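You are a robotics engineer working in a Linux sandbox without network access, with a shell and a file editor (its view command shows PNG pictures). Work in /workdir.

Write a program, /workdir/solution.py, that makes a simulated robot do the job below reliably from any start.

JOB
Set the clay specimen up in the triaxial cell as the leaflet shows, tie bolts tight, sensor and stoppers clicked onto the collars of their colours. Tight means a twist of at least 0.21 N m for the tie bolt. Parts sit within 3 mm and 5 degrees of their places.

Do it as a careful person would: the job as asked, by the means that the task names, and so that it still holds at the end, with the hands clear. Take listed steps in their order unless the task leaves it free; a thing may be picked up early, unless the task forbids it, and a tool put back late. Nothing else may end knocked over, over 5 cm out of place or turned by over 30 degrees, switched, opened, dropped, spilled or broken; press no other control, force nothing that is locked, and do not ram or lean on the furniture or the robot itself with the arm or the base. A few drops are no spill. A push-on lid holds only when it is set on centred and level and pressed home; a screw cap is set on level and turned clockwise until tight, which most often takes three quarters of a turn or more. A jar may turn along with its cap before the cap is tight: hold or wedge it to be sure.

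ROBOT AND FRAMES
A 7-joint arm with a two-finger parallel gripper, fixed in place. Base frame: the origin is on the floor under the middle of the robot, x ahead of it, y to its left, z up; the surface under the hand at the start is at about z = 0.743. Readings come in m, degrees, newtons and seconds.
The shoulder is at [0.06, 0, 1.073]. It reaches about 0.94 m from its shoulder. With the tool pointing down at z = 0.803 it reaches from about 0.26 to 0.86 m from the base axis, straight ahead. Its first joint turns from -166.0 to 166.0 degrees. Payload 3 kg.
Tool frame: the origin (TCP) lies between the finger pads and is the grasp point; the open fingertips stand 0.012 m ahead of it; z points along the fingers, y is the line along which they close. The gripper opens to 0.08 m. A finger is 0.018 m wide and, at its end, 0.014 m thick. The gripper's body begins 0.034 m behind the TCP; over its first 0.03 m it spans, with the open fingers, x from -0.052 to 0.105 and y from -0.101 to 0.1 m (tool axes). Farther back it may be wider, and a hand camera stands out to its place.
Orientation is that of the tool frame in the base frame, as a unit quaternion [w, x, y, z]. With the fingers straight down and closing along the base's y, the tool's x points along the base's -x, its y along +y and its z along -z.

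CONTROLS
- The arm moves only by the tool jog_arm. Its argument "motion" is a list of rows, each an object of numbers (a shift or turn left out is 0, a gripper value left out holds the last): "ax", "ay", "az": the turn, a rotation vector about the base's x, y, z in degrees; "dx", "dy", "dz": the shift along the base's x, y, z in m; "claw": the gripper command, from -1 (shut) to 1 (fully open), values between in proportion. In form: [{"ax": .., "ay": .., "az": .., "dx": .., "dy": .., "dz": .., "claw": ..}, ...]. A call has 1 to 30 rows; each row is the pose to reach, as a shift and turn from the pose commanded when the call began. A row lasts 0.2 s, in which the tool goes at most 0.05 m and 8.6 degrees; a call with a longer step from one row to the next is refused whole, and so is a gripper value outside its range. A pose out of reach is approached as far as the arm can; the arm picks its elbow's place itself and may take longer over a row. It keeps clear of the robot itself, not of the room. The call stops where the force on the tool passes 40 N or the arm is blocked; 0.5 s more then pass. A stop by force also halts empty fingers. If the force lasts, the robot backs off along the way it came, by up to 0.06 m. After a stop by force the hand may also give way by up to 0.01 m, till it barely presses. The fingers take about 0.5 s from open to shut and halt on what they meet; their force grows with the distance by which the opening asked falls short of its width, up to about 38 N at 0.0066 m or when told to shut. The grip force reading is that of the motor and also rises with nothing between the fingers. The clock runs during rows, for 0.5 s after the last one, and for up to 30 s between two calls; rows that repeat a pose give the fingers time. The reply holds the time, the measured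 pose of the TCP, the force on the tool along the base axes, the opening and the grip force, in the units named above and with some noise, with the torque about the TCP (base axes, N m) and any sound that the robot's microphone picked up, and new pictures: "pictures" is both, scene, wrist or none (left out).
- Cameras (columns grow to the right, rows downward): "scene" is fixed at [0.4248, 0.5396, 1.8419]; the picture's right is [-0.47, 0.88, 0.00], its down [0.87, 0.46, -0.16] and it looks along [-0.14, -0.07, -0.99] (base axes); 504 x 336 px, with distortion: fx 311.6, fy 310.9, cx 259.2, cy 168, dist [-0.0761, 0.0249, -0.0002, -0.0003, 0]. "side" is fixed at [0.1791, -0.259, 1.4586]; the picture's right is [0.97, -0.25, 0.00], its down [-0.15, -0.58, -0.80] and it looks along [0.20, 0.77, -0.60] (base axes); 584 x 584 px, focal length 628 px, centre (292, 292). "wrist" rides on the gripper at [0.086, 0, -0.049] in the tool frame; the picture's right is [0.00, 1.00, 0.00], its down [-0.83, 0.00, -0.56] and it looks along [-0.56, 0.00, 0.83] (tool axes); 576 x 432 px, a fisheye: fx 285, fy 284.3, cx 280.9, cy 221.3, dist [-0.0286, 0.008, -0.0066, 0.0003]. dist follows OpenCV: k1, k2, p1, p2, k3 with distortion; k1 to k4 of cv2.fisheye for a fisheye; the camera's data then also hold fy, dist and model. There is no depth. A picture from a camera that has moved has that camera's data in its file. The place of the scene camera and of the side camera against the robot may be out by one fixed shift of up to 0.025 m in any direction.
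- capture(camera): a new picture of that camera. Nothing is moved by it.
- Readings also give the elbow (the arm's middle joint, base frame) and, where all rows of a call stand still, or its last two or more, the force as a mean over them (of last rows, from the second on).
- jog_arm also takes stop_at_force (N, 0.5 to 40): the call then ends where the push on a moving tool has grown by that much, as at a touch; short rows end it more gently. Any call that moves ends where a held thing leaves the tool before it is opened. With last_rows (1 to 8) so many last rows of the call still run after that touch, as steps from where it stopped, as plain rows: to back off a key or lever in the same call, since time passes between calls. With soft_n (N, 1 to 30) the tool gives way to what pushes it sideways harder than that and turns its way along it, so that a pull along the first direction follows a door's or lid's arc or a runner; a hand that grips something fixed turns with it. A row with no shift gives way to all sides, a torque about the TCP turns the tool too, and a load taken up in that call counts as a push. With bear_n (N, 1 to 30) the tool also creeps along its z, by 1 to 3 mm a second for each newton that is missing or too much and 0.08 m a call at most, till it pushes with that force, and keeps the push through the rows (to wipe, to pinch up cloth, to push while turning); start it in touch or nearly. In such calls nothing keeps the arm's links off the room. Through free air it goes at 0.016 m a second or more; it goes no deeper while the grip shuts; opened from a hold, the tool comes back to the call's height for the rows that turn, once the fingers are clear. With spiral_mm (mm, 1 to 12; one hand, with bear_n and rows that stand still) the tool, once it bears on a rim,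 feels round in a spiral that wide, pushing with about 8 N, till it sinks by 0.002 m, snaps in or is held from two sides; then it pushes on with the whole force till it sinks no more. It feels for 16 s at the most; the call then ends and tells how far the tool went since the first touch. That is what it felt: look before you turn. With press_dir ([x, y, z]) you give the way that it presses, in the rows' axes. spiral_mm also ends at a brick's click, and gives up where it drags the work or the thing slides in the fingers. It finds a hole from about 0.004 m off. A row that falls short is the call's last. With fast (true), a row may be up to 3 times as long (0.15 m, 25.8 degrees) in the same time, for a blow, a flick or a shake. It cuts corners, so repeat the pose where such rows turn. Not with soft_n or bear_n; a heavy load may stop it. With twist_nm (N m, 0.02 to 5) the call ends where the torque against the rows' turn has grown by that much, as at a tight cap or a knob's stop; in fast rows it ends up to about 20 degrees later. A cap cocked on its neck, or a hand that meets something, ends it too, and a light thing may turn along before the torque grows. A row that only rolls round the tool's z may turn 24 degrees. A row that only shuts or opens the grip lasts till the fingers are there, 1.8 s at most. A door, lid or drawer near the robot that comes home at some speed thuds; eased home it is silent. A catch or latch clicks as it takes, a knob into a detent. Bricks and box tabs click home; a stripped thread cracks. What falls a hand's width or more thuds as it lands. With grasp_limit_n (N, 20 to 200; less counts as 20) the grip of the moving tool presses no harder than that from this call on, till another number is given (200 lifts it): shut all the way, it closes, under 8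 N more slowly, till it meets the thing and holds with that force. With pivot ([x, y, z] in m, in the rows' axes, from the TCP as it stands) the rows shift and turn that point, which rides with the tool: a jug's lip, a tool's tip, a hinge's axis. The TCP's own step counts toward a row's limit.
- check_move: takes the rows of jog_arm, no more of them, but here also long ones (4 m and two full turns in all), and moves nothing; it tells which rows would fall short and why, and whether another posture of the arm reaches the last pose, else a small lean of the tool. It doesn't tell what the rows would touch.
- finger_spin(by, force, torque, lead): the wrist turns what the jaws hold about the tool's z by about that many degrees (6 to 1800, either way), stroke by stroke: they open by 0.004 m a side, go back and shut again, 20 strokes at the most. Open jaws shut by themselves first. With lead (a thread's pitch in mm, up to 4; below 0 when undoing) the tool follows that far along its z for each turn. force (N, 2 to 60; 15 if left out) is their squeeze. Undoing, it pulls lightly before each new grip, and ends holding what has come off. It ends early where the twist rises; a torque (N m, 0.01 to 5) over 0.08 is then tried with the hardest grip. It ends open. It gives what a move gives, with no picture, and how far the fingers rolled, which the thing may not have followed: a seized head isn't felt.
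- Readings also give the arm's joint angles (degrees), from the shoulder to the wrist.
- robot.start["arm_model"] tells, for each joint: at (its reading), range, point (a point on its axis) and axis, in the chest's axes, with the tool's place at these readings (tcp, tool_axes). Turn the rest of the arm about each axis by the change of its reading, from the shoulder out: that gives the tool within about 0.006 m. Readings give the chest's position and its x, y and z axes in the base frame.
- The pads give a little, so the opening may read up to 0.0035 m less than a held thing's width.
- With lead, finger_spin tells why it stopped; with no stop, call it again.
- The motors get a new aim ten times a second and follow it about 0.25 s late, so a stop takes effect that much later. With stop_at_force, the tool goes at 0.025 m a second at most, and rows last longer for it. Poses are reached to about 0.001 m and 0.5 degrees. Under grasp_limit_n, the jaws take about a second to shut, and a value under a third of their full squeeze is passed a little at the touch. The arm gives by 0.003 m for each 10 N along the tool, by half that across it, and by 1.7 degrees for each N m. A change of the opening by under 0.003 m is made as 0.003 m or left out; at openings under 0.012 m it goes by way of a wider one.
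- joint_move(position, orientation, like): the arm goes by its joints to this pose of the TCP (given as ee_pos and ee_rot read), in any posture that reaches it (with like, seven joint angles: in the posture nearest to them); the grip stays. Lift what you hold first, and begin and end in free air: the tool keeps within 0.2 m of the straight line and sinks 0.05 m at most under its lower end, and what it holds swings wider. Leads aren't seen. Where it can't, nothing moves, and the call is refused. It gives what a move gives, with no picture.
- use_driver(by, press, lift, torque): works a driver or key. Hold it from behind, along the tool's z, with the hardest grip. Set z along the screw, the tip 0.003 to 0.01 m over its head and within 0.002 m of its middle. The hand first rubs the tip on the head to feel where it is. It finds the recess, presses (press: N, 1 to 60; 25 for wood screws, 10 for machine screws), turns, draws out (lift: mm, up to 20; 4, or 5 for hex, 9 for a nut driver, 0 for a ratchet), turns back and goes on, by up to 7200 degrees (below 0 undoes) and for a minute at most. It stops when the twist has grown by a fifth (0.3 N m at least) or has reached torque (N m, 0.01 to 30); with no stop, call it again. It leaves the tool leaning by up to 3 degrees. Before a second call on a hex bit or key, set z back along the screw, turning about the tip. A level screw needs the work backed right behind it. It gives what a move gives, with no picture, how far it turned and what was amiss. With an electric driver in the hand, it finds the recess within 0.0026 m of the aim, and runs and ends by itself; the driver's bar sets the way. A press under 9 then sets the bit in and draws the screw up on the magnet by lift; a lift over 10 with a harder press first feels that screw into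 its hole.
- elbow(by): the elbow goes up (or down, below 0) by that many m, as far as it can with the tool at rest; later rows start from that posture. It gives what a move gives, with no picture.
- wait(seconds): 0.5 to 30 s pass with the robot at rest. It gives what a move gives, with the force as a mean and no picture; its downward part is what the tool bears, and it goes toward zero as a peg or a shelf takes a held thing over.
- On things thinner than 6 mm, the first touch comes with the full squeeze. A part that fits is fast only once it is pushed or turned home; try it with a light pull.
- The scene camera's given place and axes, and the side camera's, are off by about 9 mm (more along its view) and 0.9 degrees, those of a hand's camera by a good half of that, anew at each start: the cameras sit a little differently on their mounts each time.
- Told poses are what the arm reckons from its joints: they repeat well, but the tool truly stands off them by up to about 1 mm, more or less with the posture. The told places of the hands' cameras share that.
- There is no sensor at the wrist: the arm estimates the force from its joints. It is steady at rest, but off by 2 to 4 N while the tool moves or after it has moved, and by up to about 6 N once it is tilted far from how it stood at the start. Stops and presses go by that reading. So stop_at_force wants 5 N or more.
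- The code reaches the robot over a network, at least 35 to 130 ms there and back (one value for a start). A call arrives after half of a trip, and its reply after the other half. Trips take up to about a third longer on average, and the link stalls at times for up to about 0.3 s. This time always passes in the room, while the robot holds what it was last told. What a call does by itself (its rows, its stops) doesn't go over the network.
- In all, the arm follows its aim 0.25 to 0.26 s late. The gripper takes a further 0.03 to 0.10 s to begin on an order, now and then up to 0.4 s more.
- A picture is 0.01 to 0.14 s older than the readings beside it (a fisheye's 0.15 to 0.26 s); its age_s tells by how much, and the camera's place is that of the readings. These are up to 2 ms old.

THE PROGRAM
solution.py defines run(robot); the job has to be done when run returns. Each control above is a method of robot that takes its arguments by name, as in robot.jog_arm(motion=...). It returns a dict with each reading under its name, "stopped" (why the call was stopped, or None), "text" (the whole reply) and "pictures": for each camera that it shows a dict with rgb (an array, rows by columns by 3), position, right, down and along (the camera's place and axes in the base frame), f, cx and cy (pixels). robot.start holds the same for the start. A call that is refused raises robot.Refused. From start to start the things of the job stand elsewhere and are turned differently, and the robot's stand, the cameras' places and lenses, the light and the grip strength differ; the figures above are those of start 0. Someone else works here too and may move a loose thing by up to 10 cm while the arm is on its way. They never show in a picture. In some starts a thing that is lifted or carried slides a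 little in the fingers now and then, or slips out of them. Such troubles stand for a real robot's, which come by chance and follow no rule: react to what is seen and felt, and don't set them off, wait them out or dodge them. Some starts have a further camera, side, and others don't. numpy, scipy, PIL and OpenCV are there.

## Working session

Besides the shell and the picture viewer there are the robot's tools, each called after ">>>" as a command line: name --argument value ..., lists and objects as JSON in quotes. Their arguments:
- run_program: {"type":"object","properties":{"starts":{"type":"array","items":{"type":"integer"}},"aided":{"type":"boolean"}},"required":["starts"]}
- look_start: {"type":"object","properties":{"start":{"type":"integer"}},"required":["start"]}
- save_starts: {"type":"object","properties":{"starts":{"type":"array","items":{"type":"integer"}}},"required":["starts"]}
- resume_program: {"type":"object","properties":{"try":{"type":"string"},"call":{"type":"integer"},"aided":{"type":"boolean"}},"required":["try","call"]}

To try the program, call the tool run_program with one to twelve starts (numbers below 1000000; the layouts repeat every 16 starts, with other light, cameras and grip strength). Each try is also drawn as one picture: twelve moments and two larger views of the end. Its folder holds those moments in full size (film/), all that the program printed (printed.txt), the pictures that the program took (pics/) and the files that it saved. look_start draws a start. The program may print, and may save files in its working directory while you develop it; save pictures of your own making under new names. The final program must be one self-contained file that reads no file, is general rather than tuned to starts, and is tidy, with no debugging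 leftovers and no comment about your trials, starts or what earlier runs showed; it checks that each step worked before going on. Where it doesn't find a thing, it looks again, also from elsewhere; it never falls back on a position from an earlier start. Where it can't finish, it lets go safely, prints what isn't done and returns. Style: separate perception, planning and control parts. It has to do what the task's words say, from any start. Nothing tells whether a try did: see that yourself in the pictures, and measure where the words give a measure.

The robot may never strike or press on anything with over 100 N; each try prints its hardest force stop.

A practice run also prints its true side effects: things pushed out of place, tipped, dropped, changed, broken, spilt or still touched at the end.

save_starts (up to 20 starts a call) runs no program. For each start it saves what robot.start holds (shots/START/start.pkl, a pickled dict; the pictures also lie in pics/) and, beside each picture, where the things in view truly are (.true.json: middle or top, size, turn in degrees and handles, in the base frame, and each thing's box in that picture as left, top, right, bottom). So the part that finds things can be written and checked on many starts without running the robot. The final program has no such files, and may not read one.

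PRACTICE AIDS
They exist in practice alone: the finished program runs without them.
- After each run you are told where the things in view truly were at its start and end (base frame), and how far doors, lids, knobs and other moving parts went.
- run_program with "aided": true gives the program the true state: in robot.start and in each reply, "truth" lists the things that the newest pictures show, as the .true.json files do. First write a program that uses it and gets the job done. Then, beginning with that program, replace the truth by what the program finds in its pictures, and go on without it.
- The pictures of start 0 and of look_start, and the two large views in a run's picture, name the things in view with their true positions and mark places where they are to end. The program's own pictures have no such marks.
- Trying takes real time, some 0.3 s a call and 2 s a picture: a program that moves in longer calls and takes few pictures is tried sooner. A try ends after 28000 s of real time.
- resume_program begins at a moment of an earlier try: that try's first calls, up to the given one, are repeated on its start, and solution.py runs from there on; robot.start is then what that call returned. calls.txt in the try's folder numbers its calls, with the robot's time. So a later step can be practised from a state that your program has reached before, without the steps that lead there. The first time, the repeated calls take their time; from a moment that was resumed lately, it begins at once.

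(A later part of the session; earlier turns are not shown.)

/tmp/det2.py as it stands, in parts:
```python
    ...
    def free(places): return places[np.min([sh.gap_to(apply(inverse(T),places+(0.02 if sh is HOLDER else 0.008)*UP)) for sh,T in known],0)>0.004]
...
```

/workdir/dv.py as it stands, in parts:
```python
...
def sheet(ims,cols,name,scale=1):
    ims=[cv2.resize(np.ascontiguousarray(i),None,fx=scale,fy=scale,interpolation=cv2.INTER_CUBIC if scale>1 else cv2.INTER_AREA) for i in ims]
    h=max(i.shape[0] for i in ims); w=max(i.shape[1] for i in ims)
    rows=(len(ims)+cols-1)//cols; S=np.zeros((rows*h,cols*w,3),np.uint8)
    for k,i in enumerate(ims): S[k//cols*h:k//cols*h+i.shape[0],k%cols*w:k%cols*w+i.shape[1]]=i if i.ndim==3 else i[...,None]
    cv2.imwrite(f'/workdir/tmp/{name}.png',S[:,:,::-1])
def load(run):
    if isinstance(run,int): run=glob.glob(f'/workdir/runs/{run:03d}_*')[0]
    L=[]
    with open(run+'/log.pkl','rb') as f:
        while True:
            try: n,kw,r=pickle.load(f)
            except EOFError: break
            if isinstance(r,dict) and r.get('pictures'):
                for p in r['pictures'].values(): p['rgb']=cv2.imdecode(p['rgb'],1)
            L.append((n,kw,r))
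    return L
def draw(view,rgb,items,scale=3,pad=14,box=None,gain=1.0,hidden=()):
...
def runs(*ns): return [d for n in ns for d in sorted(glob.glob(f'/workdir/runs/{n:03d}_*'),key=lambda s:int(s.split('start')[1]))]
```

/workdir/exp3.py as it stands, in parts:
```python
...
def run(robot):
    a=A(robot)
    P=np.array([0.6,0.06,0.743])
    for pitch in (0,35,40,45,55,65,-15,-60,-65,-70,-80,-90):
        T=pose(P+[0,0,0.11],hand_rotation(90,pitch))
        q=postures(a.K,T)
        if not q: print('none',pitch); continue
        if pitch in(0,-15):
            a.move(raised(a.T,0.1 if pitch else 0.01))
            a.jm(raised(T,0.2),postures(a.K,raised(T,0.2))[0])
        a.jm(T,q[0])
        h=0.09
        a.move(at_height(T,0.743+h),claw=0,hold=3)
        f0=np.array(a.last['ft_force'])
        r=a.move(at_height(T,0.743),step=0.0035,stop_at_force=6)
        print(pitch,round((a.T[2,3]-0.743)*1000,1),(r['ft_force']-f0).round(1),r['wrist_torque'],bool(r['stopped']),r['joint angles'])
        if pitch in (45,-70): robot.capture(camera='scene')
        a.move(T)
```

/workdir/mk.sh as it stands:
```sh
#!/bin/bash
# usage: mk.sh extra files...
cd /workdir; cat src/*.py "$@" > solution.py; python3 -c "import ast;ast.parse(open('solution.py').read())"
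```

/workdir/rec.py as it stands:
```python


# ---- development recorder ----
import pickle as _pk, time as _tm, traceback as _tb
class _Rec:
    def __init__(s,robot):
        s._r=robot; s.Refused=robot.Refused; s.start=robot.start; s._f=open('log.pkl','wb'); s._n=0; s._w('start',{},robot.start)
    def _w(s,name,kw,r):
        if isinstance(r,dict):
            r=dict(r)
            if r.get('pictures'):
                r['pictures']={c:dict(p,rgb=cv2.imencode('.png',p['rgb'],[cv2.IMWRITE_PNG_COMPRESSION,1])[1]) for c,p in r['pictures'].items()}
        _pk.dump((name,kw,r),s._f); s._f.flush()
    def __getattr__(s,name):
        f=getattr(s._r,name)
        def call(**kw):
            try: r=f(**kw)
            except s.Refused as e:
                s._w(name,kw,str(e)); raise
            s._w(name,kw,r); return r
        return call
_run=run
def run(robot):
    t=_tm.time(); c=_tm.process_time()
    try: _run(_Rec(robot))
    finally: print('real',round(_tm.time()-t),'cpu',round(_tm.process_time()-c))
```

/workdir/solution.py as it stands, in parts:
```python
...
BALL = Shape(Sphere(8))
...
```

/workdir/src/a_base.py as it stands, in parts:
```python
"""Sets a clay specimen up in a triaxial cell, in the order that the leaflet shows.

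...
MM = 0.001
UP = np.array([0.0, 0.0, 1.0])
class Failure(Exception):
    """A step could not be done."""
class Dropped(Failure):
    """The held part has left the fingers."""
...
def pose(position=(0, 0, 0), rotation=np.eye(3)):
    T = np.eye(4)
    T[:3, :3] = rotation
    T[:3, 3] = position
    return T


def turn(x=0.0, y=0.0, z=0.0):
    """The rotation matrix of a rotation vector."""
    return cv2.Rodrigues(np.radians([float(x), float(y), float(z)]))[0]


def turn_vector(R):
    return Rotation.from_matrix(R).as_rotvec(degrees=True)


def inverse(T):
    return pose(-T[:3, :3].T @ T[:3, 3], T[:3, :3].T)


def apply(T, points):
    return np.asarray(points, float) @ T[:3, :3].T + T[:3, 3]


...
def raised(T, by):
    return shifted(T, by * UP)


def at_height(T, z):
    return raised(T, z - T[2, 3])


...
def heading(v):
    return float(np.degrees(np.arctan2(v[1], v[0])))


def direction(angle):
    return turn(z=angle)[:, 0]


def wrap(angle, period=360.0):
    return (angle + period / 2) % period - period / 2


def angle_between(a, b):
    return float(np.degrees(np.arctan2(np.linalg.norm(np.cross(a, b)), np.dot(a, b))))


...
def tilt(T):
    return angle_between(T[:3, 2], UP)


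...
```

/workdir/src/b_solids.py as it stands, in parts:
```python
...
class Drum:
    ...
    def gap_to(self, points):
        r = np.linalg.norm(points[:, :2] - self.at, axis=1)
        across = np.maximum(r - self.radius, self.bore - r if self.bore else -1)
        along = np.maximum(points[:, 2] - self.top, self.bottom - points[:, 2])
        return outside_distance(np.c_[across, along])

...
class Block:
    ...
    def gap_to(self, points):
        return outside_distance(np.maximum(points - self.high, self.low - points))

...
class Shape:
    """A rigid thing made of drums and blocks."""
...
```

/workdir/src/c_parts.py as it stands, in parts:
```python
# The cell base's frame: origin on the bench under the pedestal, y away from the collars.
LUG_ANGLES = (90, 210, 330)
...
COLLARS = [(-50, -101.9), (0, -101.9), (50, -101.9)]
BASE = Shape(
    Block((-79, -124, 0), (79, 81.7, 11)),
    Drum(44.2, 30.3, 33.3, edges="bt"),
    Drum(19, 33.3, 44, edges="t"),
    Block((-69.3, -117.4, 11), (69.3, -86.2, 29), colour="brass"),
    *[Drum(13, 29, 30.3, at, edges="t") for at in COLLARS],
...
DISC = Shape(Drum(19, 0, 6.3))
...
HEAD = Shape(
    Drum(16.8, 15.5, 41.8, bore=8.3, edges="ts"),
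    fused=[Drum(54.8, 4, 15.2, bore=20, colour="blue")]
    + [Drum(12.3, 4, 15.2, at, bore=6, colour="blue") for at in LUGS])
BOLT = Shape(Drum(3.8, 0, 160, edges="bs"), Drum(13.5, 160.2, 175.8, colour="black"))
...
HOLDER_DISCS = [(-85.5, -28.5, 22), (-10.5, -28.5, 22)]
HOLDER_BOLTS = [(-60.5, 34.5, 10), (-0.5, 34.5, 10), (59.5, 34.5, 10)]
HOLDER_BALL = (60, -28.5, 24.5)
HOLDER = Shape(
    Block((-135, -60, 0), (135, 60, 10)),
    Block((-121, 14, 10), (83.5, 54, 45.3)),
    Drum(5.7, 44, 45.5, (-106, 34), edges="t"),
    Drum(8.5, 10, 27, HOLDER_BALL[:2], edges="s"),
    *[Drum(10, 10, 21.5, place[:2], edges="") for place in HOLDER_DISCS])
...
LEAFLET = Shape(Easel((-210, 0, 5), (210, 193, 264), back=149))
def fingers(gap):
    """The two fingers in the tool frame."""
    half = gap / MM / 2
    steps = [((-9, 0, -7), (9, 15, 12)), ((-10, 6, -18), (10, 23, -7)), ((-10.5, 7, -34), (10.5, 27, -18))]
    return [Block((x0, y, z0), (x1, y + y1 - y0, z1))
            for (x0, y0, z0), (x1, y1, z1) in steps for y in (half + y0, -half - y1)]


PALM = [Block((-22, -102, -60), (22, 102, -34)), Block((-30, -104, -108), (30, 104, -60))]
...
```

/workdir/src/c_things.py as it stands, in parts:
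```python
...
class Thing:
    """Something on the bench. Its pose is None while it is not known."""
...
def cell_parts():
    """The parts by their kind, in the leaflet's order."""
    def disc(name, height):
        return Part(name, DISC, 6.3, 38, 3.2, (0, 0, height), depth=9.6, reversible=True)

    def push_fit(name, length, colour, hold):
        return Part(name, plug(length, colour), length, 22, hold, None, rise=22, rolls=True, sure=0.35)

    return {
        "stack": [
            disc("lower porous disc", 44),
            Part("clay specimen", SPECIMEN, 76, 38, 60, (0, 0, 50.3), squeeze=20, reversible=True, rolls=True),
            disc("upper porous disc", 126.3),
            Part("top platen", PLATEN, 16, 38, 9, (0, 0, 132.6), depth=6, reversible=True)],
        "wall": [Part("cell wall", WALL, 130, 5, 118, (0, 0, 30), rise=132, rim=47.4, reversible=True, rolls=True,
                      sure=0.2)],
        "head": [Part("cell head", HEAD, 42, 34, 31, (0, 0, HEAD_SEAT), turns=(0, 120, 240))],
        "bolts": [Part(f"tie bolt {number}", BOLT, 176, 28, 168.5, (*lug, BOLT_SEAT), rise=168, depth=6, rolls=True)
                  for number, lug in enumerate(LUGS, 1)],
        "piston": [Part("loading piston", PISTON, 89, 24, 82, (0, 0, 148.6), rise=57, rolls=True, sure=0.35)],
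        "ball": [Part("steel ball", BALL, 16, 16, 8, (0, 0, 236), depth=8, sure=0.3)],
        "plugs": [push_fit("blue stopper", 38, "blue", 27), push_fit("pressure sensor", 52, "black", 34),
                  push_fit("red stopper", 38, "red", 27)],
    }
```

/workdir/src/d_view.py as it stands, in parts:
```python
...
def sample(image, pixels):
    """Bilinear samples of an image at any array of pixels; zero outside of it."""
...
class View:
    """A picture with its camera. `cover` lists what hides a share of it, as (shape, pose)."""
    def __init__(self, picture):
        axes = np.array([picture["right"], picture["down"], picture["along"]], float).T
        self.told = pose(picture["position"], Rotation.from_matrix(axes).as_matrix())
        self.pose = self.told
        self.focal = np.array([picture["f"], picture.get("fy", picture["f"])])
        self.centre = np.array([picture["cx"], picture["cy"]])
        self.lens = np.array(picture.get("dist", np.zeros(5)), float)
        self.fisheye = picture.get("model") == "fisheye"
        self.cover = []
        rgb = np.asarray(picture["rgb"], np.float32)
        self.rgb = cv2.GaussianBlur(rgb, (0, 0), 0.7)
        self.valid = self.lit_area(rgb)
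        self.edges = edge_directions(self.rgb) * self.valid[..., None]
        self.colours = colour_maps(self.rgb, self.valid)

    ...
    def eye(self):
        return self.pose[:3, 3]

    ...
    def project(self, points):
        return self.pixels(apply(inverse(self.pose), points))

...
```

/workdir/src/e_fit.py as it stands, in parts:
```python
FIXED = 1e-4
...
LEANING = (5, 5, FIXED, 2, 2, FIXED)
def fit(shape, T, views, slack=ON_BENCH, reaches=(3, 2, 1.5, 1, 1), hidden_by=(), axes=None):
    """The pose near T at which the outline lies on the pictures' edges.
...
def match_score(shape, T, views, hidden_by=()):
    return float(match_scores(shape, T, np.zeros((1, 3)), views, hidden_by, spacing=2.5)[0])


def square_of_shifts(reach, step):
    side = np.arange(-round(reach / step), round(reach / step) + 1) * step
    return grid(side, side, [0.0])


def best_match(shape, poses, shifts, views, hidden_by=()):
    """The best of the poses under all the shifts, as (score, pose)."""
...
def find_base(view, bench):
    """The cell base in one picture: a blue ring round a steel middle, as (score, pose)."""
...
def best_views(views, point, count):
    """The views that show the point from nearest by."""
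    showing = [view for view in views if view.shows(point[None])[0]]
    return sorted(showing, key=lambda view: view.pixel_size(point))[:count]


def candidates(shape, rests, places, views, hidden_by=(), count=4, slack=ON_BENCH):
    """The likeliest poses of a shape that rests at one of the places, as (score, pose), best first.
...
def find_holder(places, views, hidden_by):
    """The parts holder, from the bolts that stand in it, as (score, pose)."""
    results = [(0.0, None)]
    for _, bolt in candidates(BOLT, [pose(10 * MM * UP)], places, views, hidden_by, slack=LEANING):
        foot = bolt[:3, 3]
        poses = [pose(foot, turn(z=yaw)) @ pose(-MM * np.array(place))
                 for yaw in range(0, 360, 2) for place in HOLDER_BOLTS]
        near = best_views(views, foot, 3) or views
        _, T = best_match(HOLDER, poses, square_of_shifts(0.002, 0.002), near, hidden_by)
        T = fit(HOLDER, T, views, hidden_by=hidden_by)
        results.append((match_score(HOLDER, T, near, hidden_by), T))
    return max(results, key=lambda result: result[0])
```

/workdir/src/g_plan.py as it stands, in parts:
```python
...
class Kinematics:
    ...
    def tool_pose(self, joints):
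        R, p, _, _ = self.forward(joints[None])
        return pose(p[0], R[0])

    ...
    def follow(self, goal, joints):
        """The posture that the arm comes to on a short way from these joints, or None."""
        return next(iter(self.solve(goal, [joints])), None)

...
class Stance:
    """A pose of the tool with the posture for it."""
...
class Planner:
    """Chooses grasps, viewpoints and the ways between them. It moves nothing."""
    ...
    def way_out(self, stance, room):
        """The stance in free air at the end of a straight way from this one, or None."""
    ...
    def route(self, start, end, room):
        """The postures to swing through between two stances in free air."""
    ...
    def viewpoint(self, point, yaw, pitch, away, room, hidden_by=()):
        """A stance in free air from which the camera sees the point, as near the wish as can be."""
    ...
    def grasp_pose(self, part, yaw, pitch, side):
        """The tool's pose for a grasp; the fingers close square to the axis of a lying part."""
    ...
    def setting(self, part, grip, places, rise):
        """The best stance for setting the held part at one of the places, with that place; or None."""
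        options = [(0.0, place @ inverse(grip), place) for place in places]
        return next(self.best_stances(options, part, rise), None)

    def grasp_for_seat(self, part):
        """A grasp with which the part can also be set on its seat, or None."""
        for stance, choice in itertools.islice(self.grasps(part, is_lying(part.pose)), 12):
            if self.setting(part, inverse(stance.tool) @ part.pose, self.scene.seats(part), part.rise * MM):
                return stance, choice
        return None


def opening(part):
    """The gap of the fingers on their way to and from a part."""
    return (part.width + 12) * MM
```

```bash
cd /workdir && cat > src/f_scene.py <<'EOF'
ROUGH_BENCH = 0.743  # as the task gives it
TALLEST = 0.27  # nothing on the bench is higher than the leaflet
REACH = 0.95


def rests(part, lying):
    """The poses in which a part can rest over a place."""
    if lying:
        body = next((solid for solid in part.shape.solids if solid.colour), part.shape.solids[-1])
        foot = part.shape.solids[0]
        lean = np.degrees(np.arctan2(body.radius - foot.radius, body.bottom)) if body.bottom > 0.05 else 0.0
        return [pose(body.radius * UP, turn(z=yaw) @ turn(y=90 - lean)) @ pose(-(body.bottom + body.top) / 2 * UP)
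                for yaw in np.arange(0, 360, 20 if part.length < 60 else 5)]
    return [pose(rotation=turn(z=yaw)) for yaw in (range(0, 120, 8) if part.shape is HEAD else [0])]


class Scene:
    """What the pictures tell about the things on the bench."""

    def __init__(self, tool, wrist_picture):
        self.kinds = cell_parts()
        self.parts = [part for kind in self.kinds.values() for part in kind]
        self.base, self.holder = Thing("cell base", BASE), Thing("parts holder", HOLDER)
        self.leaflet = Thing("leaflet", LEAFLET)
        self.told_mounts = [inverse(tool) @ View(wrist_picture).told]
        self.correction = np.eye(4)

    @property
    def bench(self):
        return ROUGH_BENCH if self.base.pose is None else self.base.pose[2, 3]

    @property
    def floor(self):
        """The height under which the hand must not go."""
        return self.bench + (TALLEST if self.leaflet.pose is None or self.holder.pose is None else 0.0)

    @property
    def told_mount(self):
        mounts = np.array(self.told_mounts)
        return pose(mounts[:, :3, 3].mean(0), Rotation.from_matrix(mounts[:, :3, :3]).mean().as_matrix())

    @property
    def mount(self):
        return self.told_mount @ self.correction

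    def known(self, without=None):
        things = [self.base, self.leaflet, self.holder] + self.parts
        return [(thing.shape, thing.pose) for thing in things if thing.pose is not None and thing is not without]

    def seat(self, part):
        return self.base.pose @ pose(MM * np.array(part.seat))

    def seats(self, part):
        return [self.seat(part) @ pose(rotation=turn(z=angle)) for angle in part.turns]

    def lift(self, part):
        """How far a part has to go straight up to come free."""
        if part.carrier is self.base:
            return part.rise * MM
        return 0.048 if part.carrier is self.holder and part.shape is BOLT else 0.015

    def move(self, thing, T):
        """Gives a thing a new pose, and takes along what it carries."""
        for part in self.parts:
            if part.carrier is thing and part.pose is not None:
                part.pose = T @ inverse(thing.pose) @ part.pose
        thing.pose = T

    def view(self, picture, tool, gap):
        view = View(picture)
        self.told_mounts.append(inverse(tool) @ view.told)
        view.pose = view.told @ self.correction
        view.tool = view.told @ inverse(self.told_mount)
        view.cover = [(Shape(*fingers(gap), *PALM), view.tool)]
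        return view

    # ---- the first survey

    def calibrate(self, views):
        """Finds the base and how the camera sits; tells how well they fit the views."""
        base = self.base.pose
        if base is None:
            _, base = max((find_base(view, self.bench) for view in views[:2]), key=lambda result: result[0])
            self.correction, base = calibrate(views, base, self.correction, (10, 8, 6, 5, 4, 3, 2, 2, 1.5, 1))
            self.correction, base = calibrate(views, base, self.correction, (10, 8, 6), self.told_mount)
        self.correction, base = calibrate(views, base, self.correction, (4, 3, 2, 1.5, 1, 1), self.told_mount)
        self.base.pose = base
        return match_score(BASE, base, views)

    def places(self, centre, radius, spacing=4 * MM):
        """Free places round a centre, on the bench or on the boards that lie on it."""
        places = at_height(pose(centre), self.bench)[:3, 3] + square_of_shifts(radius, spacing)
        local = apply(inverse(self.base.pose), places)
        places = places[(np.linalg.norm(places[:, :2] - centre[:2], axis=1) < radius)
                        & (np.linalg.norm(places[:, :2], axis=1) < REACH) & (np.abs(local[:, 1]) < 0.36)]
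        things = self.known()

        def gaps(points):
            return np.min([shape.gap_to(apply(inverse(T), points)) for shape, T in things], axis=0)

        places[gaps(places + 6 * MM * UP) < 0, 2] += 10.5 * MM
        return places[gaps(places + 6 * MM * UP) > 3 * MM]

    def find_leaflet(self, views):
        score, T = find_leaflet(views, self.base.pose)
        self.leaflet.pose = T if score > 0.4 else None

    def find_holder(self, views, places):
        """Finds the holder and the parts in it."""
        score, T = find_holder(at_level(places, self.bench), views, self.known(self.holder))
        if score < 0.4:
            return
        self.holder.pose = T
        discs = [part for part in self.parts if part.shape is DISC]
        for part, place in zip(discs + self.kinds["bolts"] + self.kinds["ball"],
                               HOLDER_DISCS + HOLDER_BOLTS + [HOLDER_BALL]):
            part.pose, part.carrier = T @ pose(MM * np.array(place)), self.holder
            if not self.confirm(part, best_views(views, part.pose[:3, 3], 4)):
                part.pose = part.carrier = None

    def search(self, part, views, places, lying):
        """Looks for a part at the places, and tells whether it is there."""
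        part.pose = part.carrier = None
        for score, T in candidates(part.shape, rests(part, lying), places, views, self.known())[:1]:
            if score > part.sure:
                part.pose = T
        return part.pose is not None

    def read_collars(self, views):
        """Gives each stopper and the sensor the collar of its colour as its seat."""
        ring = np.array([9.5 * direction(angle) for angle in range(0, 360, 30)])

        def likeness(part, collar):
            points = apply(self.base.pose, MM * (ring + (*collar, 30.3)))
            return sum(sample(view.colours[part.shape.solids[1].colour], view.project(points)).mean()
                       for view in best_views(views, points[0], 4))

        plugs = self.kinds["plugs"]
        for part, collar in zip(plugs, max(itertools.permutations(COLLARS),
                                           key=lambda order: sum(map(likeness, plugs, order)))):
            part.seat = (*collar, 30.3)

    # ---- close looks

    def confirm(self, part, views, reach=6 * MM):
        """Measures a part anew near where it is taken to be, and tells whether it is there."""
        others = self.known(part)
        _, T = best_match(part.shape, [part.pose], square_of_shifts(reach, MM), views, others)
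        slack = LEANING if part.shape is BOLT and part.carrier else (20, 20, 0.1, FIXED, FIXED, 10)
        T = fit(part.shape, T, views, slack, hidden_by=others)
        score = match_score(part.shape, T, views, others)
        note("confirm", part.name, T, score)
        if score > part.sure:
            part.pose = T
        return score > part.sure

    def confirm_base(self, views):
        others = self.known(self.base)
        T = fit(BASE, self.base.pose, views, hidden_by=others)
        score = match_score(BASE, T, views, others)
        note("base", "cell base", T, score)
        if score > 0.4:
            self.move(self.base, T)
        return score > 0.4

    def in_hand(self, part, grip, view):
        """How a part sits in the fingers, as (score, its pose in the tool's frame)."""
        pads = view.tool @ pose(part.depth * MM * UP)
        slack = (3, 0.3, 0.05, 2 if part.rim else 0.5, 2, 2)
        T = fit(part.shape, view.tool @ grip, [view], slack, reaches=(5, 3, 2, 1.5, 1, 1), axes=pads)
        score = match_score(part.shape, T, [view])
        note("in hand", part.name, T, score, view.tool @ grip)
        return score, inverse(view.tool) @ T


def at_level(places, z):
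    return places[np.abs(places[:, 2] - z) < MM]


EOF
cat > src/h_arm.py <<'EOF'
# ======================================================================================
# Control
# ======================================================================================

WIDE_OPEN = 0.08
ROW_TIME = 0.2
MOST_ROWS = 30


class Arm:
    """The robot's controls, with its latest readings."""

    def __init__(self, robot):
        self.robot = robot
        self.reply = robot.start

    @property
    def tool(self):
        w, x, y, z = self.reply["ee_rot"]
        return pose(self.reply["ee_pos"], Rotation.from_quat([x, y, z, w]).as_matrix())

    @property
    def stance(self):
        return Stance(self.tool, np.array(self.reply["joint angles"], float))

    @property
    def gap(self):
        return self.reply["finger_gap"]

    @property
    def stopped(self):
        return self.reply["stopped"]

    def call(self, control, **arguments):
        try:
            self.reply = getattr(self.robot, control)(**arguments)
        except self.robot.Refused as refusal:
            raise Failure(f"{control} was refused: {refusal}") from refusal

    def line(self, goal, speed=0.12, **options):
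        """Goes straight to a pose; tells whether it got there without a stop."""
        way = np.r_[goal[:3, 3] - self.tool[:3, 3], turn_vector(goal[:3, :3] @ self.tool[:3, :3].T)]
        count = 1 + int(max(np.linalg.norm(way[:3]) / (speed * ROW_TIME), np.linalg.norm(way[3:]) / 6))
        for done in range(0, count, MOST_ROWS):
            rows = [dict(zip(("dx", "dy", "dz", "ax", "ay", "az"), (way * (row + 1) / count).tolist()))
                    for row in range(min(MOST_ROWS, count - done))]
            self.call("jog_arm", motion=rows, **options)
            if self.stopped:
                return False
        return True

    def swing(self, tool, joints):
        x, y, z, w = Rotation.from_matrix(tool[:3, :3]).as_quat().tolist()
        self.call("joint_move", position=tool[:3, 3].tolist(), orientation=[w, x, y, z], like=joints.tolist())
        return not self.stopped

    def set_gap(self, gap):
        self.call("jog_arm", motion=[{"claw": float(np.clip(2 * gap / WIDE_OPEN - 1, -1, 1))}] * 4)

    def shut(self, force):
        self.call("jog_arm", motion=[{"claw": -1.0}] * 4, grasp_limit_n=force)

    def picture(self):
        self.call("jog_arm", motion=[{"dz": 0.0}] * 2, pictures="wrist")
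        return self.reply["pictures"]["wrist"]


EOF
cat > src/i_job.py <<'EOF'
# ======================================================================================
# The job
# ======================================================================================

# Where the survey looks, in the cell base's frame: x, y, and the hand's yaw and pitch.
SURVEY = [(0, -0.03, 90, -15), (0, -0.05, 190, -10), (-0.2, -0.05, 160, -5), (-0.4, -0.03, 90, -15),
          (-0.2, -0.03, 90, -15), (0.2, -0.03, 90, -15), (0.4, -0.03, 90, -15), (0.15, -0.05, 20, -5)]


class Job:
    """The leaflet's steps, each checked before the next."""

    def __init__(self, robot):
        self.arm = Arm(robot)
        self.scene = Scene(self.arm.tool, robot.start["pictures"]["wrist"])
        self.planner = Planner(robot.start, self.scene)
        self.held = self.grip = None  # the part in the fingers, and its pose in the tool's frame

    # ---- moving and looking

    def look(self):
        return self.scene.view(self.arm.picture(), self.arm.tool, self.arm.gap)

    def room(self):
        return self.planner.room(self.arm.gap, self.held, self.grip)

    def check(self, arrived):
        if self.held and self.arm.gap < max(self.held.width - 7, 1) * MM:
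            raise Dropped(f"the {self.held.name} slipped out of the fingers")
        if not arrived:
            raise Failure(f"the arm was stopped: {self.arm.stopped}")

    def back_off(self):
        """Takes the hand into free air."""
        start = self.arm.stance
        end = self.planner.way_out(start, self.room())
        if end is not start:
            self.check(self.arm.line(end.tool if end else raised(start.tool, 0.06), 0.06))

    def travel(self, stance, gap=None):
        """Goes to the stance, or to where the straight way to it begins."""
        self.back_off()
        if gap is not None and abs(gap - self.arm.gap) > 2 * MM:
            self.arm.set_gap(gap)
            self.back_off()
        room = self.room()
        end = self.planner.way_out(stance, room)
        if end is None:
            raise Failure("the hand has no way in")
        for joints in self.planner.route(self.arm.stance, end, room):
            self.check(self.arm.swing(self.planner.arm.tool_pose(joints), joints))

    def look_at(self, point, yaw, pitch, away, hidden_by=()):
        """A view of the point in a list, which is empty if the arm can give none."""
        stance = self.planner.viewpoint(point, yaw, pitch, away, self.planner.room(WIDE_OPEN), hidden_by)
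        if stance is None:
            return []
        self.travel(stance, WIDE_OPEN)
        return [self.look()]

    def survey(self):
        scene = self.scene
        _, rough = find_base(View(self.arm.robot.start["pictures"]["scene"]), scene.bench)
        rough, views = at_height(rough, scene.bench), []
        for x, y, yaw, pitch in SURVEY:
            views += self.look_at(apply(rough, (x, y, 0)), heading(rough[:3, 0]) + yaw, pitch, 0.42)
        note("cal", "cell base", None, scene.calibrate(views))
        scene.find_leaflet(views)
        scene.find_holder(views, scene.places(rough[:3, 3], 0.7))
        loose = [part for part in scene.parts if part.pose is None]
        for part in sorted(loose, key=lambda part: (part.shape is not HEAD, -part.sure)):
            if not scene.search(part, views, scene.places(rough[:3, 3], 0.7), part in scene.kinds["plugs"]):
                raise Failure(f"the {part.name} was not found")
        close = []
        for yaw in (30, 90, 150):
            close += self.look_at(apply(scene.base.pose, (0, -0.01, 0.03)), heading(rough[:3, 0]) + yaw, 0, 0.2)
        score = scene.calibrate(views[:2] + close)
        note("cal", "cell base", scene.base.pose, score)
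        scene.confirm_base(close)
        scene.read_collars(close)

    # ---- handling

    def pick(self, part):
        plan = self.planner.grasp_for_seat(part)
        if plan is None:
            raise Failure(f"no grasp for the {part.name}")
        stance, choice = plan
        note("plan", part.name, None, np.round(choice), stance.joints.round())
        self.travel(stance, opening(part))
        views = [self.look()]
        if not self.scene.confirm(part, views):
            raise Failure(f"the {part.name} is gone")
        self.check(self.arm.line(self.planner.grasp_pose(part, *choice), stop_at_force=10))
        views.append(self.look())
        self.scene.confirm(part, views, reach=2 * MM)
        self.arm.line(self.planner.grasp_pose(part, *choice))
        self.arm.shut(part.squeeze)
        note("gap", part.name, None, self.arm.gap, self.arm.reply["gripper_force"])
        self.held, self.grip = part, inverse(self.arm.tool) @ part.pose
        lift = self.scene.lift(part)
        part.pose = part.carrier = None
        self.check(self.arm.line(raised(self.arm.tool, lift), 0.04))

    def aim(self, place):
        view = self.look()
        _, self.grip = self.scene.in_hand(self.held, self.grip, view)
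        return place @ inverse(view.tool @ self.grip) @ self.arm.tool

    def place(self, part):
        plan = self.planner.setting(part, self.grip, self.scene.seats(part), part.rise * MM)
        if plan is None:
            raise Failure(f"no way to set the {part.name}")
        stance, seat = plan
        hover = raised(stance.tool, part.rise * MM)
        note("plan", part.name, None, stance.joints.round())
        self.travel(Stance(hover, self.planner.arm.follow(hover, stance.joints)))
        self.check(self.arm.line(self.aim(raised(seat, part.rise * MM)), 0.05))
        self.check(self.arm.line(self.aim(raised(seat, part.rise * MM - 3 * MM)), 0.05))
        goal = self.aim(seat)
        plug = part in self.scene.kinds["plugs"]
        self.arm.line(raised(goal, -(8 if plug else 1) * MM), 0.02 if part.rise > 50 else 0.008, stop_at_force=30 if plug else 8)
        note("down", part.name, None, ((self.arm.tool[:3, 3] - goal[:3, 3]) / MM).round(1), self.arm.stopped, self.arm.reply["ft_force"], self.arm.reply.get("sound"))
        self.aim(seat)
        self.arm.set_gap(opening(part))
        self.held = self.grip = None
        part.pose, part.carrier = seat, self.scene.base
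        if part.shape is BOLT:
            for _ in range(3):
                self.arm.call("finger_spin", by=1800, force=20, torque=0.3, lead=1.25)
                note("spin", part.name, None, ((self.arm.tool[:3, 3] - goal[:3, 3]) / MM).round(1), self.arm.stopped)
                self.look()
        self.back_off()
        self.scene.confirm(part, [self.look()])

    def do(self):
        self.survey()
        for part in self.scene.parts:
            self.pick(part)
            self.place(part)


def run(robot):
    Job(robot).do()
EOF
python3 - <<'EOF'
p='/workdir/rec.py'; s=open(p).read()
s=s.replace("_run=run\n",'''_R=[None]
def note(kind,name,T,*rest):
    _R[0]._w('note',{},(kind,name,T,rest,_tm.process_time()))
_run=run
''').replace("    try: _run(_Rec(robot))","    _R[0]=_Rec(robot)\n    try: _run(_R[0])")
open(p,'w').write(s)
p='/workdir/src/d_view.py'; s=open(p).read()
s=s.replace("        self.cover = []\n","        self.tool, self.cover = None, []\n")
open(p,'w').write(s)
EOF
cat > rep.py <<'EOF'
import sys
from dv import *
exec(open('src/a_base.py').read())
np.set_printoptions(suppress=True,linewidth=200,precision=2)
MID={'porous disc':3.15,'clay specimen':38,'top platen':8,'cell wall':65,'cell head':21,'tie bolt':88,'loading piston':44.5,'steel ball':8,'blue stopper':19,'red stopper':19,'pressure sensor':26}
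def tname(n): return next((k for k in list(MID)+['cell base','parts holder'] if k in n),n)
def report(d,flt=None):
    L=load(d); cur=[]; n=0; t=0
    for k,kw,r in L:
        if k!='note':
            n+=k!='start'
            if isinstance(r,dict):
                t=r.get('time_s',t)
                if r.get('pictures') and r.get('truth'): cur=r['truth']
                if r.get('stopped') and 'stop_at_force' not in kw: print(n,'   STOP',k,r['stopped'][:150])
            else: print(n,'   REFUSED',k,r[:200])
            continue
        kind,name,T,rest,cpu=r; s=''
        if flt and not any(f in name or f==kind for f in flt): continue
        if T is not None:
            tn=tname(name); c=apply(T,[0,-.021,.023] if tn=='cell base' else [0,0,MID.get(tn,22.5)*MM])
            xs=[x for x in cur if x['name']==tn]
            if xs:
                x=min(xs,key=lambda x:np.linalg.norm(c-x['centre'])); tc=np.array(x['centre'])
                if tn=='cell head': tc=tc-0.0095*direction(x['yaw']+90)
                s='err %s tilt %.1f/%s'%(((c-tc)/MM).round(1),tilt(T),x['tilt'])
                if tn in('cell head','cell base'): s+=' yaw %.1f'%wrap(heading(T[:3,0])-x['yaw'],120)
        o=[]
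        for x in rest:
            if isinstance(x,np.ndarray) and x.shape==(4,4): o.append('moved %s %.1f'%(((T[:3,3]-x[:3,3])/MM).round(1),angle_between(T[:3,2],x[:3,2])))
            elif isinstance(x,float): o.append('%.3g'%x)
            else: o.append(str(x)[:110])
        print(n,'t%d c%d'%(t,cpu),kind,name,s,*o)
if __name__=='__main__':
    a=sys.argv[1].split(':')
    for d in runs(int(a[0])):
        if len(a)==1 or d.split('start')[1] in a[1].split(','): print('==',d); report(d,sys.argv[2:])
EOF
./mk.sh rec.py
```

```text
(no output)
```

>>> run_program --starts '[0]' --aided true

```text
start 0: the program crashed; ended at 33 s after 18 calls; force stops 0; side effects: none; picture: runs/011_start0/film.png
truly, at the start (base frame, m): porous disc middle [0.556, 0.432, 0.768], turned 51.0 degrees; clay specimen middle [0.083, 0.642, 0.781], turned 117.0 degrees; porous disc middle [0.614, 0.384, 0.768], turned 51.0 degrees; top platen middle [0.005, 0.747, 0.751], turned 106.0 degrees; cell wall middle [0.208, 0.68, 0.808], turned -30.0 degrees; cell head middle [0.118, 0.816, 0.764], turned -39.0 degrees; loading piston middle [0.384, 0.214, 0.787], turned 72.0 degrees; steel ball middle [0.669, 0.34, 0.775], turned 51.0 degrees; tie bolt middle [0.617, 0.466, 0.841], turned 51.0 degrees; tie bolt middle [0.664, 0.428, 0.841], turned 51.0 degrees; tie bolt middle [0.71, 0.39, 0.841], turned 51.0 degrees; blue stopper middle [0.226, 0.442, 0.754], turned -19.0 degrees; pressure sensor middle [0.316, 0.36, 0.754], turned -45.0 degrees; red stopper middle [0.157, 0.548, 0.754], turned 16.0 degrees; cell base middle [0.35, 0.548, 0.766], turned -50.0 degrees
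truly, at the end (base frame, m): porous disc middle [0.556, 0.432, 0.768], turned 51.0 degrees; clay specimen middle [0.083, 0.642, 0.781], turned 117.0 degrees; porous disc middle [0.614, 0.384, 0.768], turned 51.0 degrees; top platen middle [0.005, 0.747, 0.751], turned 106.0 degrees; cell wall middle [0.208, 0.68, 0.808], turned -30.0 degrees; cell head middle [0.118, 0.816, 0.764], turned -39.0 degrees; loading piston middle [0.384, 0.214, 0.787], turned 72.0 degrees; steel ball middle [0.669, 0.34, 0.775], turned 51.0 degrees; tie bolt middle [0.617, 0.466, 0.841], turned 51.0 degrees; tie bolt middle [0.664, 0.428, 0.841], turned 51.0 degrees; tie bolt middle [0.71, 0.39, 0.841], turned 51.0 degrees; blue stopper middle [0.226, 0.442, 0.754], turned -19.0 degrees; pressure sensor middle [0.316, 0.36, 0.754], turned -45.0 degrees; red stopper middle [0.157, 0.548, 0.754], turned 16.0 degrees; cell base middle [0.35, 0.548, 0.766], turned -50.0 degrees; leaflet middle [0.422, 0.809, 0.875], turned -48.0 degrees
real 66 cpu 49
Traceback (most recent call last):
  File "solution.py", line 1509, in run
    try: _run(_R[0])
         ~~~~^^^^^^^
  File "solution.py", line 1480, in run
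    Job(robot).do()
    ~~~~~~~~~~~~~^^
  File "solution.py", line 1473, in do
    self.survey()
    ~~~~~~~~~~~^^
  File "solution.py", line 1409, in survey
    raise Failure(f"the {part.name} was not found")
<run_path>.Failure: the steel ball was not found
```

```bash
cd /workdir && cat > replay.py <<'EOF'
# exec this; replay(dir, upto) -> job ; VIEWS = [(call, view)], NOTES
import sys; sys.path.insert(0,'/workdir')
from dv import *
import time,traceback
exec(compile(''.join(open(f).read() for f in sorted(glob.glob('/workdir/src/*.py'))),'/workdir/solution.py','exec'))
np.set_printoptions(suppress=True,linewidth=200,precision=3)
class End(BaseException): pass
class Fake:
    class Refused(Exception): pass
    def __init__(s,L,upto): s.L=[l for l in L if l[0]!='note']; s.start=s.L[0][2]; s.n=0; s.upto=upto
    def __getattr__(s,name):
        def call(**kw):
            if s.n+1>=len(s.L) or s.n>=s.upto: raise End
            if s.L[s.n+1][0]!=name or ('pictures' in kw)!=('pictures' in s.L[s.n+1][1]): print('diverged at',s.n+1); raise End
            s.n+=1; r=s.L[s.n][2]
            if isinstance(r,str): raise s.Refused(r)
            return r
        return call
NOTES=[]; VIEWS=[]
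def note(*a): NOTES.append(a)
def mkview(scene,r):
    q=r['ee_rot']; v=scene.view(r['pictures']['wrist'],pose(r['ee_pos'],Rotation.from_quat(q[1:]+q[:1]).as_matrix()),r['finger_gap']); v.raw=r['pictures']['wrist']['rgb']; v.truth=r.get('truth'); return v
def replay(d,upto=10**9):
    f=Fake(load(d),upto); job=Job(f); look=job.look; VIEWS.clear(); NOTES.clear()
    def l():
        v=look(); v.raw=job.arm.reply['pictures']['wrist']['rgb']; v.call=f.n; VIEWS.append(v); return v
    job.look=l
    try: job.do()
    except End: pass
    except Exception: traceback.print_exc()
    return job
def crop(v,P,items,scale=4,half=(35,30),hidden=()):
    u=v.project(np.asarray(P)).astype(int); u=np.clip(u,0,[575,431])
    im=draw(v,v.raw,items,scale=scale,box='all',hidden=hidden)[::-1,::-1]; w,h=half[0]*scale,half[1]*scale
    return np.pad(im,((h,h),(w,w),(0,0)))[u[1]*scale:u[1]*scale+2*h,u[0]*scale:u[0]*scale+2*w][::-1,::-1]
EOF
python3 rep.py 11; cat > /tmp/t.py <<'EOF'
exec(open('replay.py').read())
Scene.search=lambda *a:False
j=replay('runs/011_start0'); S=j.scene
ims=[]
T=S.holder.pose@pose(MM*np.array(HOLDER_BALL))
for v in best_views(VIEWS,T[:3,3],4): ims+= [crop(v,T[:3,3],[],8,(18,18)),crop(v,T[:3,3],[(BALL,T),(HOLDER,S.holder.pose)],8,(18,18))]
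sheet(ims,4,'a')
EOF
python3 /tmp/t.py 2>&1 | tail -1
```

```text
== /workdir/runs/011_start0
18 t32 c7 cal cell base  0.776
18 t32 c21 confirm lower porous disc err [-0.  -0.9 -0.8] tilt 0.0/0 0.933
18 t32 c21 confirm upper porous disc err [ 0.1 -0.2 -0.8] tilt 0.0/0 0.908
18 t32 c21 confirm tie bolt 1 err [ 0.2  0.1 -0.9] tilt 1.2/1 0.803
18 t32 c21 confirm tie bolt 2 err [ 0.4 -0.2 -0.9] tilt 1.2/1 0.788
18 t32 c21 confirm tie bolt 3 err [ 0.7 -0.  -0.9] tilt 1.2/1 0.779
18 t32 c21 confirm steel ball err [-2.9 -2.  -0.4] tilt 0.0/0 0.188
Failure: the cell head was not found
```

View /workdir/tmp/a.png

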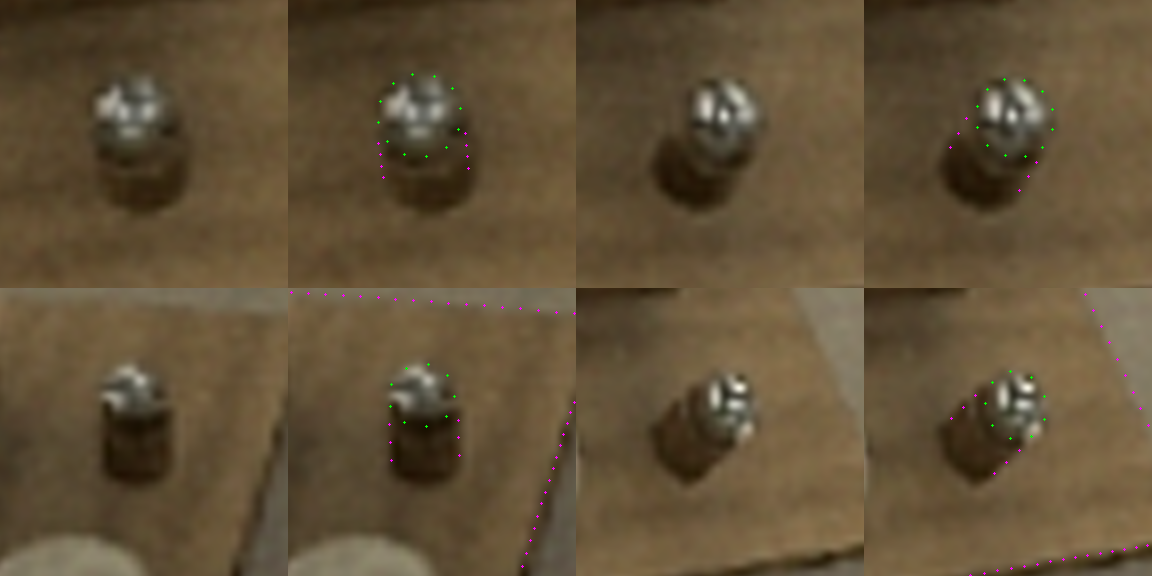

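```bash
cd /workdir && python3 - <<'EOF'
p='/workdir/src/f_scene.py'; s=open(p).read()
s=s.replace('''            if not self.confirm(part, best_views(views, part.pose[:3, 3], 4)):
                part.pose = part.carrier = None
''','''        for part in discs + self.kinds["bolts"]:
            if not self.confirm(part, best_views(views, part.pose[:3, 3], 4)):
                part.pose = part.carrier = None
''')
open(p,'w').write(s)
EOF
./mk.sh rec.py
```

```text
(no output)
```

>>> run_program --starts '[0]' --aided true

```text
start 0: the program crashed; ended at 1015 s after 311 calls; force stops 0; side effects: tx blue is still touched; picture: runs/012_start0/film.png
truly, at the start (base frame, m): porous disc middle [0.556, 0.432, 0.768], turned 51.0 degrees; clay specimen middle [0.083, 0.642, 0.781], turned 117.0 degrees; porous disc middle [0.614, 0.384, 0.768], turned 51.0 degrees; top platen middle [0.005, 0.747, 0.751], turned 106.0 degrees; cell wall middle [0.208, 0.68, 0.808], turned -30.0 degrees; cell head middle [0.118, 0.816, 0.764], turned -39.0 degrees; loading piston middle [0.384, 0.214, 0.787], turned 72.0 degrees; steel ball middle [0.669, 0.34, 0.775], turned 51.0 degrees; tie bolt middle [0.617, 0.466, 0.841], turned 51.0 degrees; tie bolt middle [0.664, 0.428, 0.841], turned 51.0 degrees; tie bolt middle [0.71, 0.39, 0.841], turned 51.0 degrees; blue stopper middle [0.226, 0.442, 0.754], turned -19.0 degrees; pressure sensor middle [0.316, 0.36, 0.754], turned -45.0 degrees; red stopper middle [0.157, 0.548, 0.754], turned 16.0 degrees; cell base middle [0.35, 0.548, 0.766], turned -50.0 degrees
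truly, at the end (base frame, m): porous disc middle [0.367, 0.561, 0.791], turned 100.0 degrees; clay specimen middle [0.366, 0.561, 0.832], turned 81.0 degrees; porous disc middle [0.366, 0.561, 0.873], turned 85.0 degrees; top platen middle [0.366, 0.561, 0.884], turned 56.0 degrees; cell wall middle [0.366, 0.562, 0.839], turned 10.0 degrees; cell head middle [0.374, 0.567, 0.921], turned -51.0 degrees; loading piston middle [0.357, 0.556, 0.977], turned 170.0 degrees; steel ball middle [0.491, 0.575, 0.751], turned -30.0 degrees; tie bolt middle [0.414, 0.601, 0.85], turned -160.0 degrees; tie bolt middle [0.308, 0.583, 0.85], turned 89.0 degrees; tie bolt middle [0.377, 0.5, 0.849], turned 117.0 degrees; blue stopper middle [0.231, 0.469, 0.837], turned -131.0 degrees; pressure sensor middle [0.316, 0.36, 0.754], turned -45.0 degrees; red stopper middle [0.157, 0.548, 0.754], turned 16.0 degrees; cell base middle [0.35, 0.547, 0.766], turned -50.0 degrees; leaflet middle [0.422, 0.809, 0.875], turned -48.0 degrees
real 969 cpu 74
Traceback (most recent call last):
  File "solution.py", line 1306, in call
    self.reply = getattr(self.robot, control)(**arguments)
                 ~~~~~~~~~~~~~~~~~~~~~~~~~~~~^^^^^^^^^^^^^
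  File "solution.py", line 1498, in call
    try: r=f(**kw)
           ~^^^^^^
Refused: it found no way there; nothing moved

The above exception was the direct cause of the following exception:

Traceback (most recent call last):
  File "solution.py", line 1510, in run
    try: _run(_R[0])
         ~~~~^^^^^^^
  File "solution.py", line 1481, in run
    Job(robot).do()
    ~~~~~~~~~~~~~^^
  File "solution.py", line 1477, in do
    self.place(part)
    ~~~~~~~~~~^^^^^^
  File "solution.py", line 1454, in place
    self.travel(Stance(hover, self.planner.arm.follow(hover, stance.joints)))
    ~~~~~~~~~~~^^^^^^^^^^^^^^^^^^^^^^^^^^^^^^^^^^^^^^^^^^^^^^^^^^^^^^^^^^^^^^
  File "solution.py", line 1388, in travel
    self.check(self.arm.swing(self.planner.arm.tool_pose(joints), joints))
               ~~~~~~~~~~~~~~^^^^^^^^^^^^^^^^^^^^^^^^^^^^^^^^^^^^^^^^^^^^
  File "solution.py", line 1324, in swing
    self.call("joint_move", position=tool[:3, 3].tolist(), orientation=[w, x, y, z], like=joints.tolist())
    ~~~~~~~~~^^^^^^^^^^^^^^^^^^^^^^^^^^^^^^^^^^^^^^^^^^^^^^^^^^^^^^^^^^^^^^^^^^^^^^^^^^^^^^^^^^^^^^^^^^^^^
  File "solution.py", line 1308, in call
    raise Failure(f"{control} was refused: {refusal}") from refusal
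<run_path>.Failure: joint_move was refused: it found no way there; nothing moved
```

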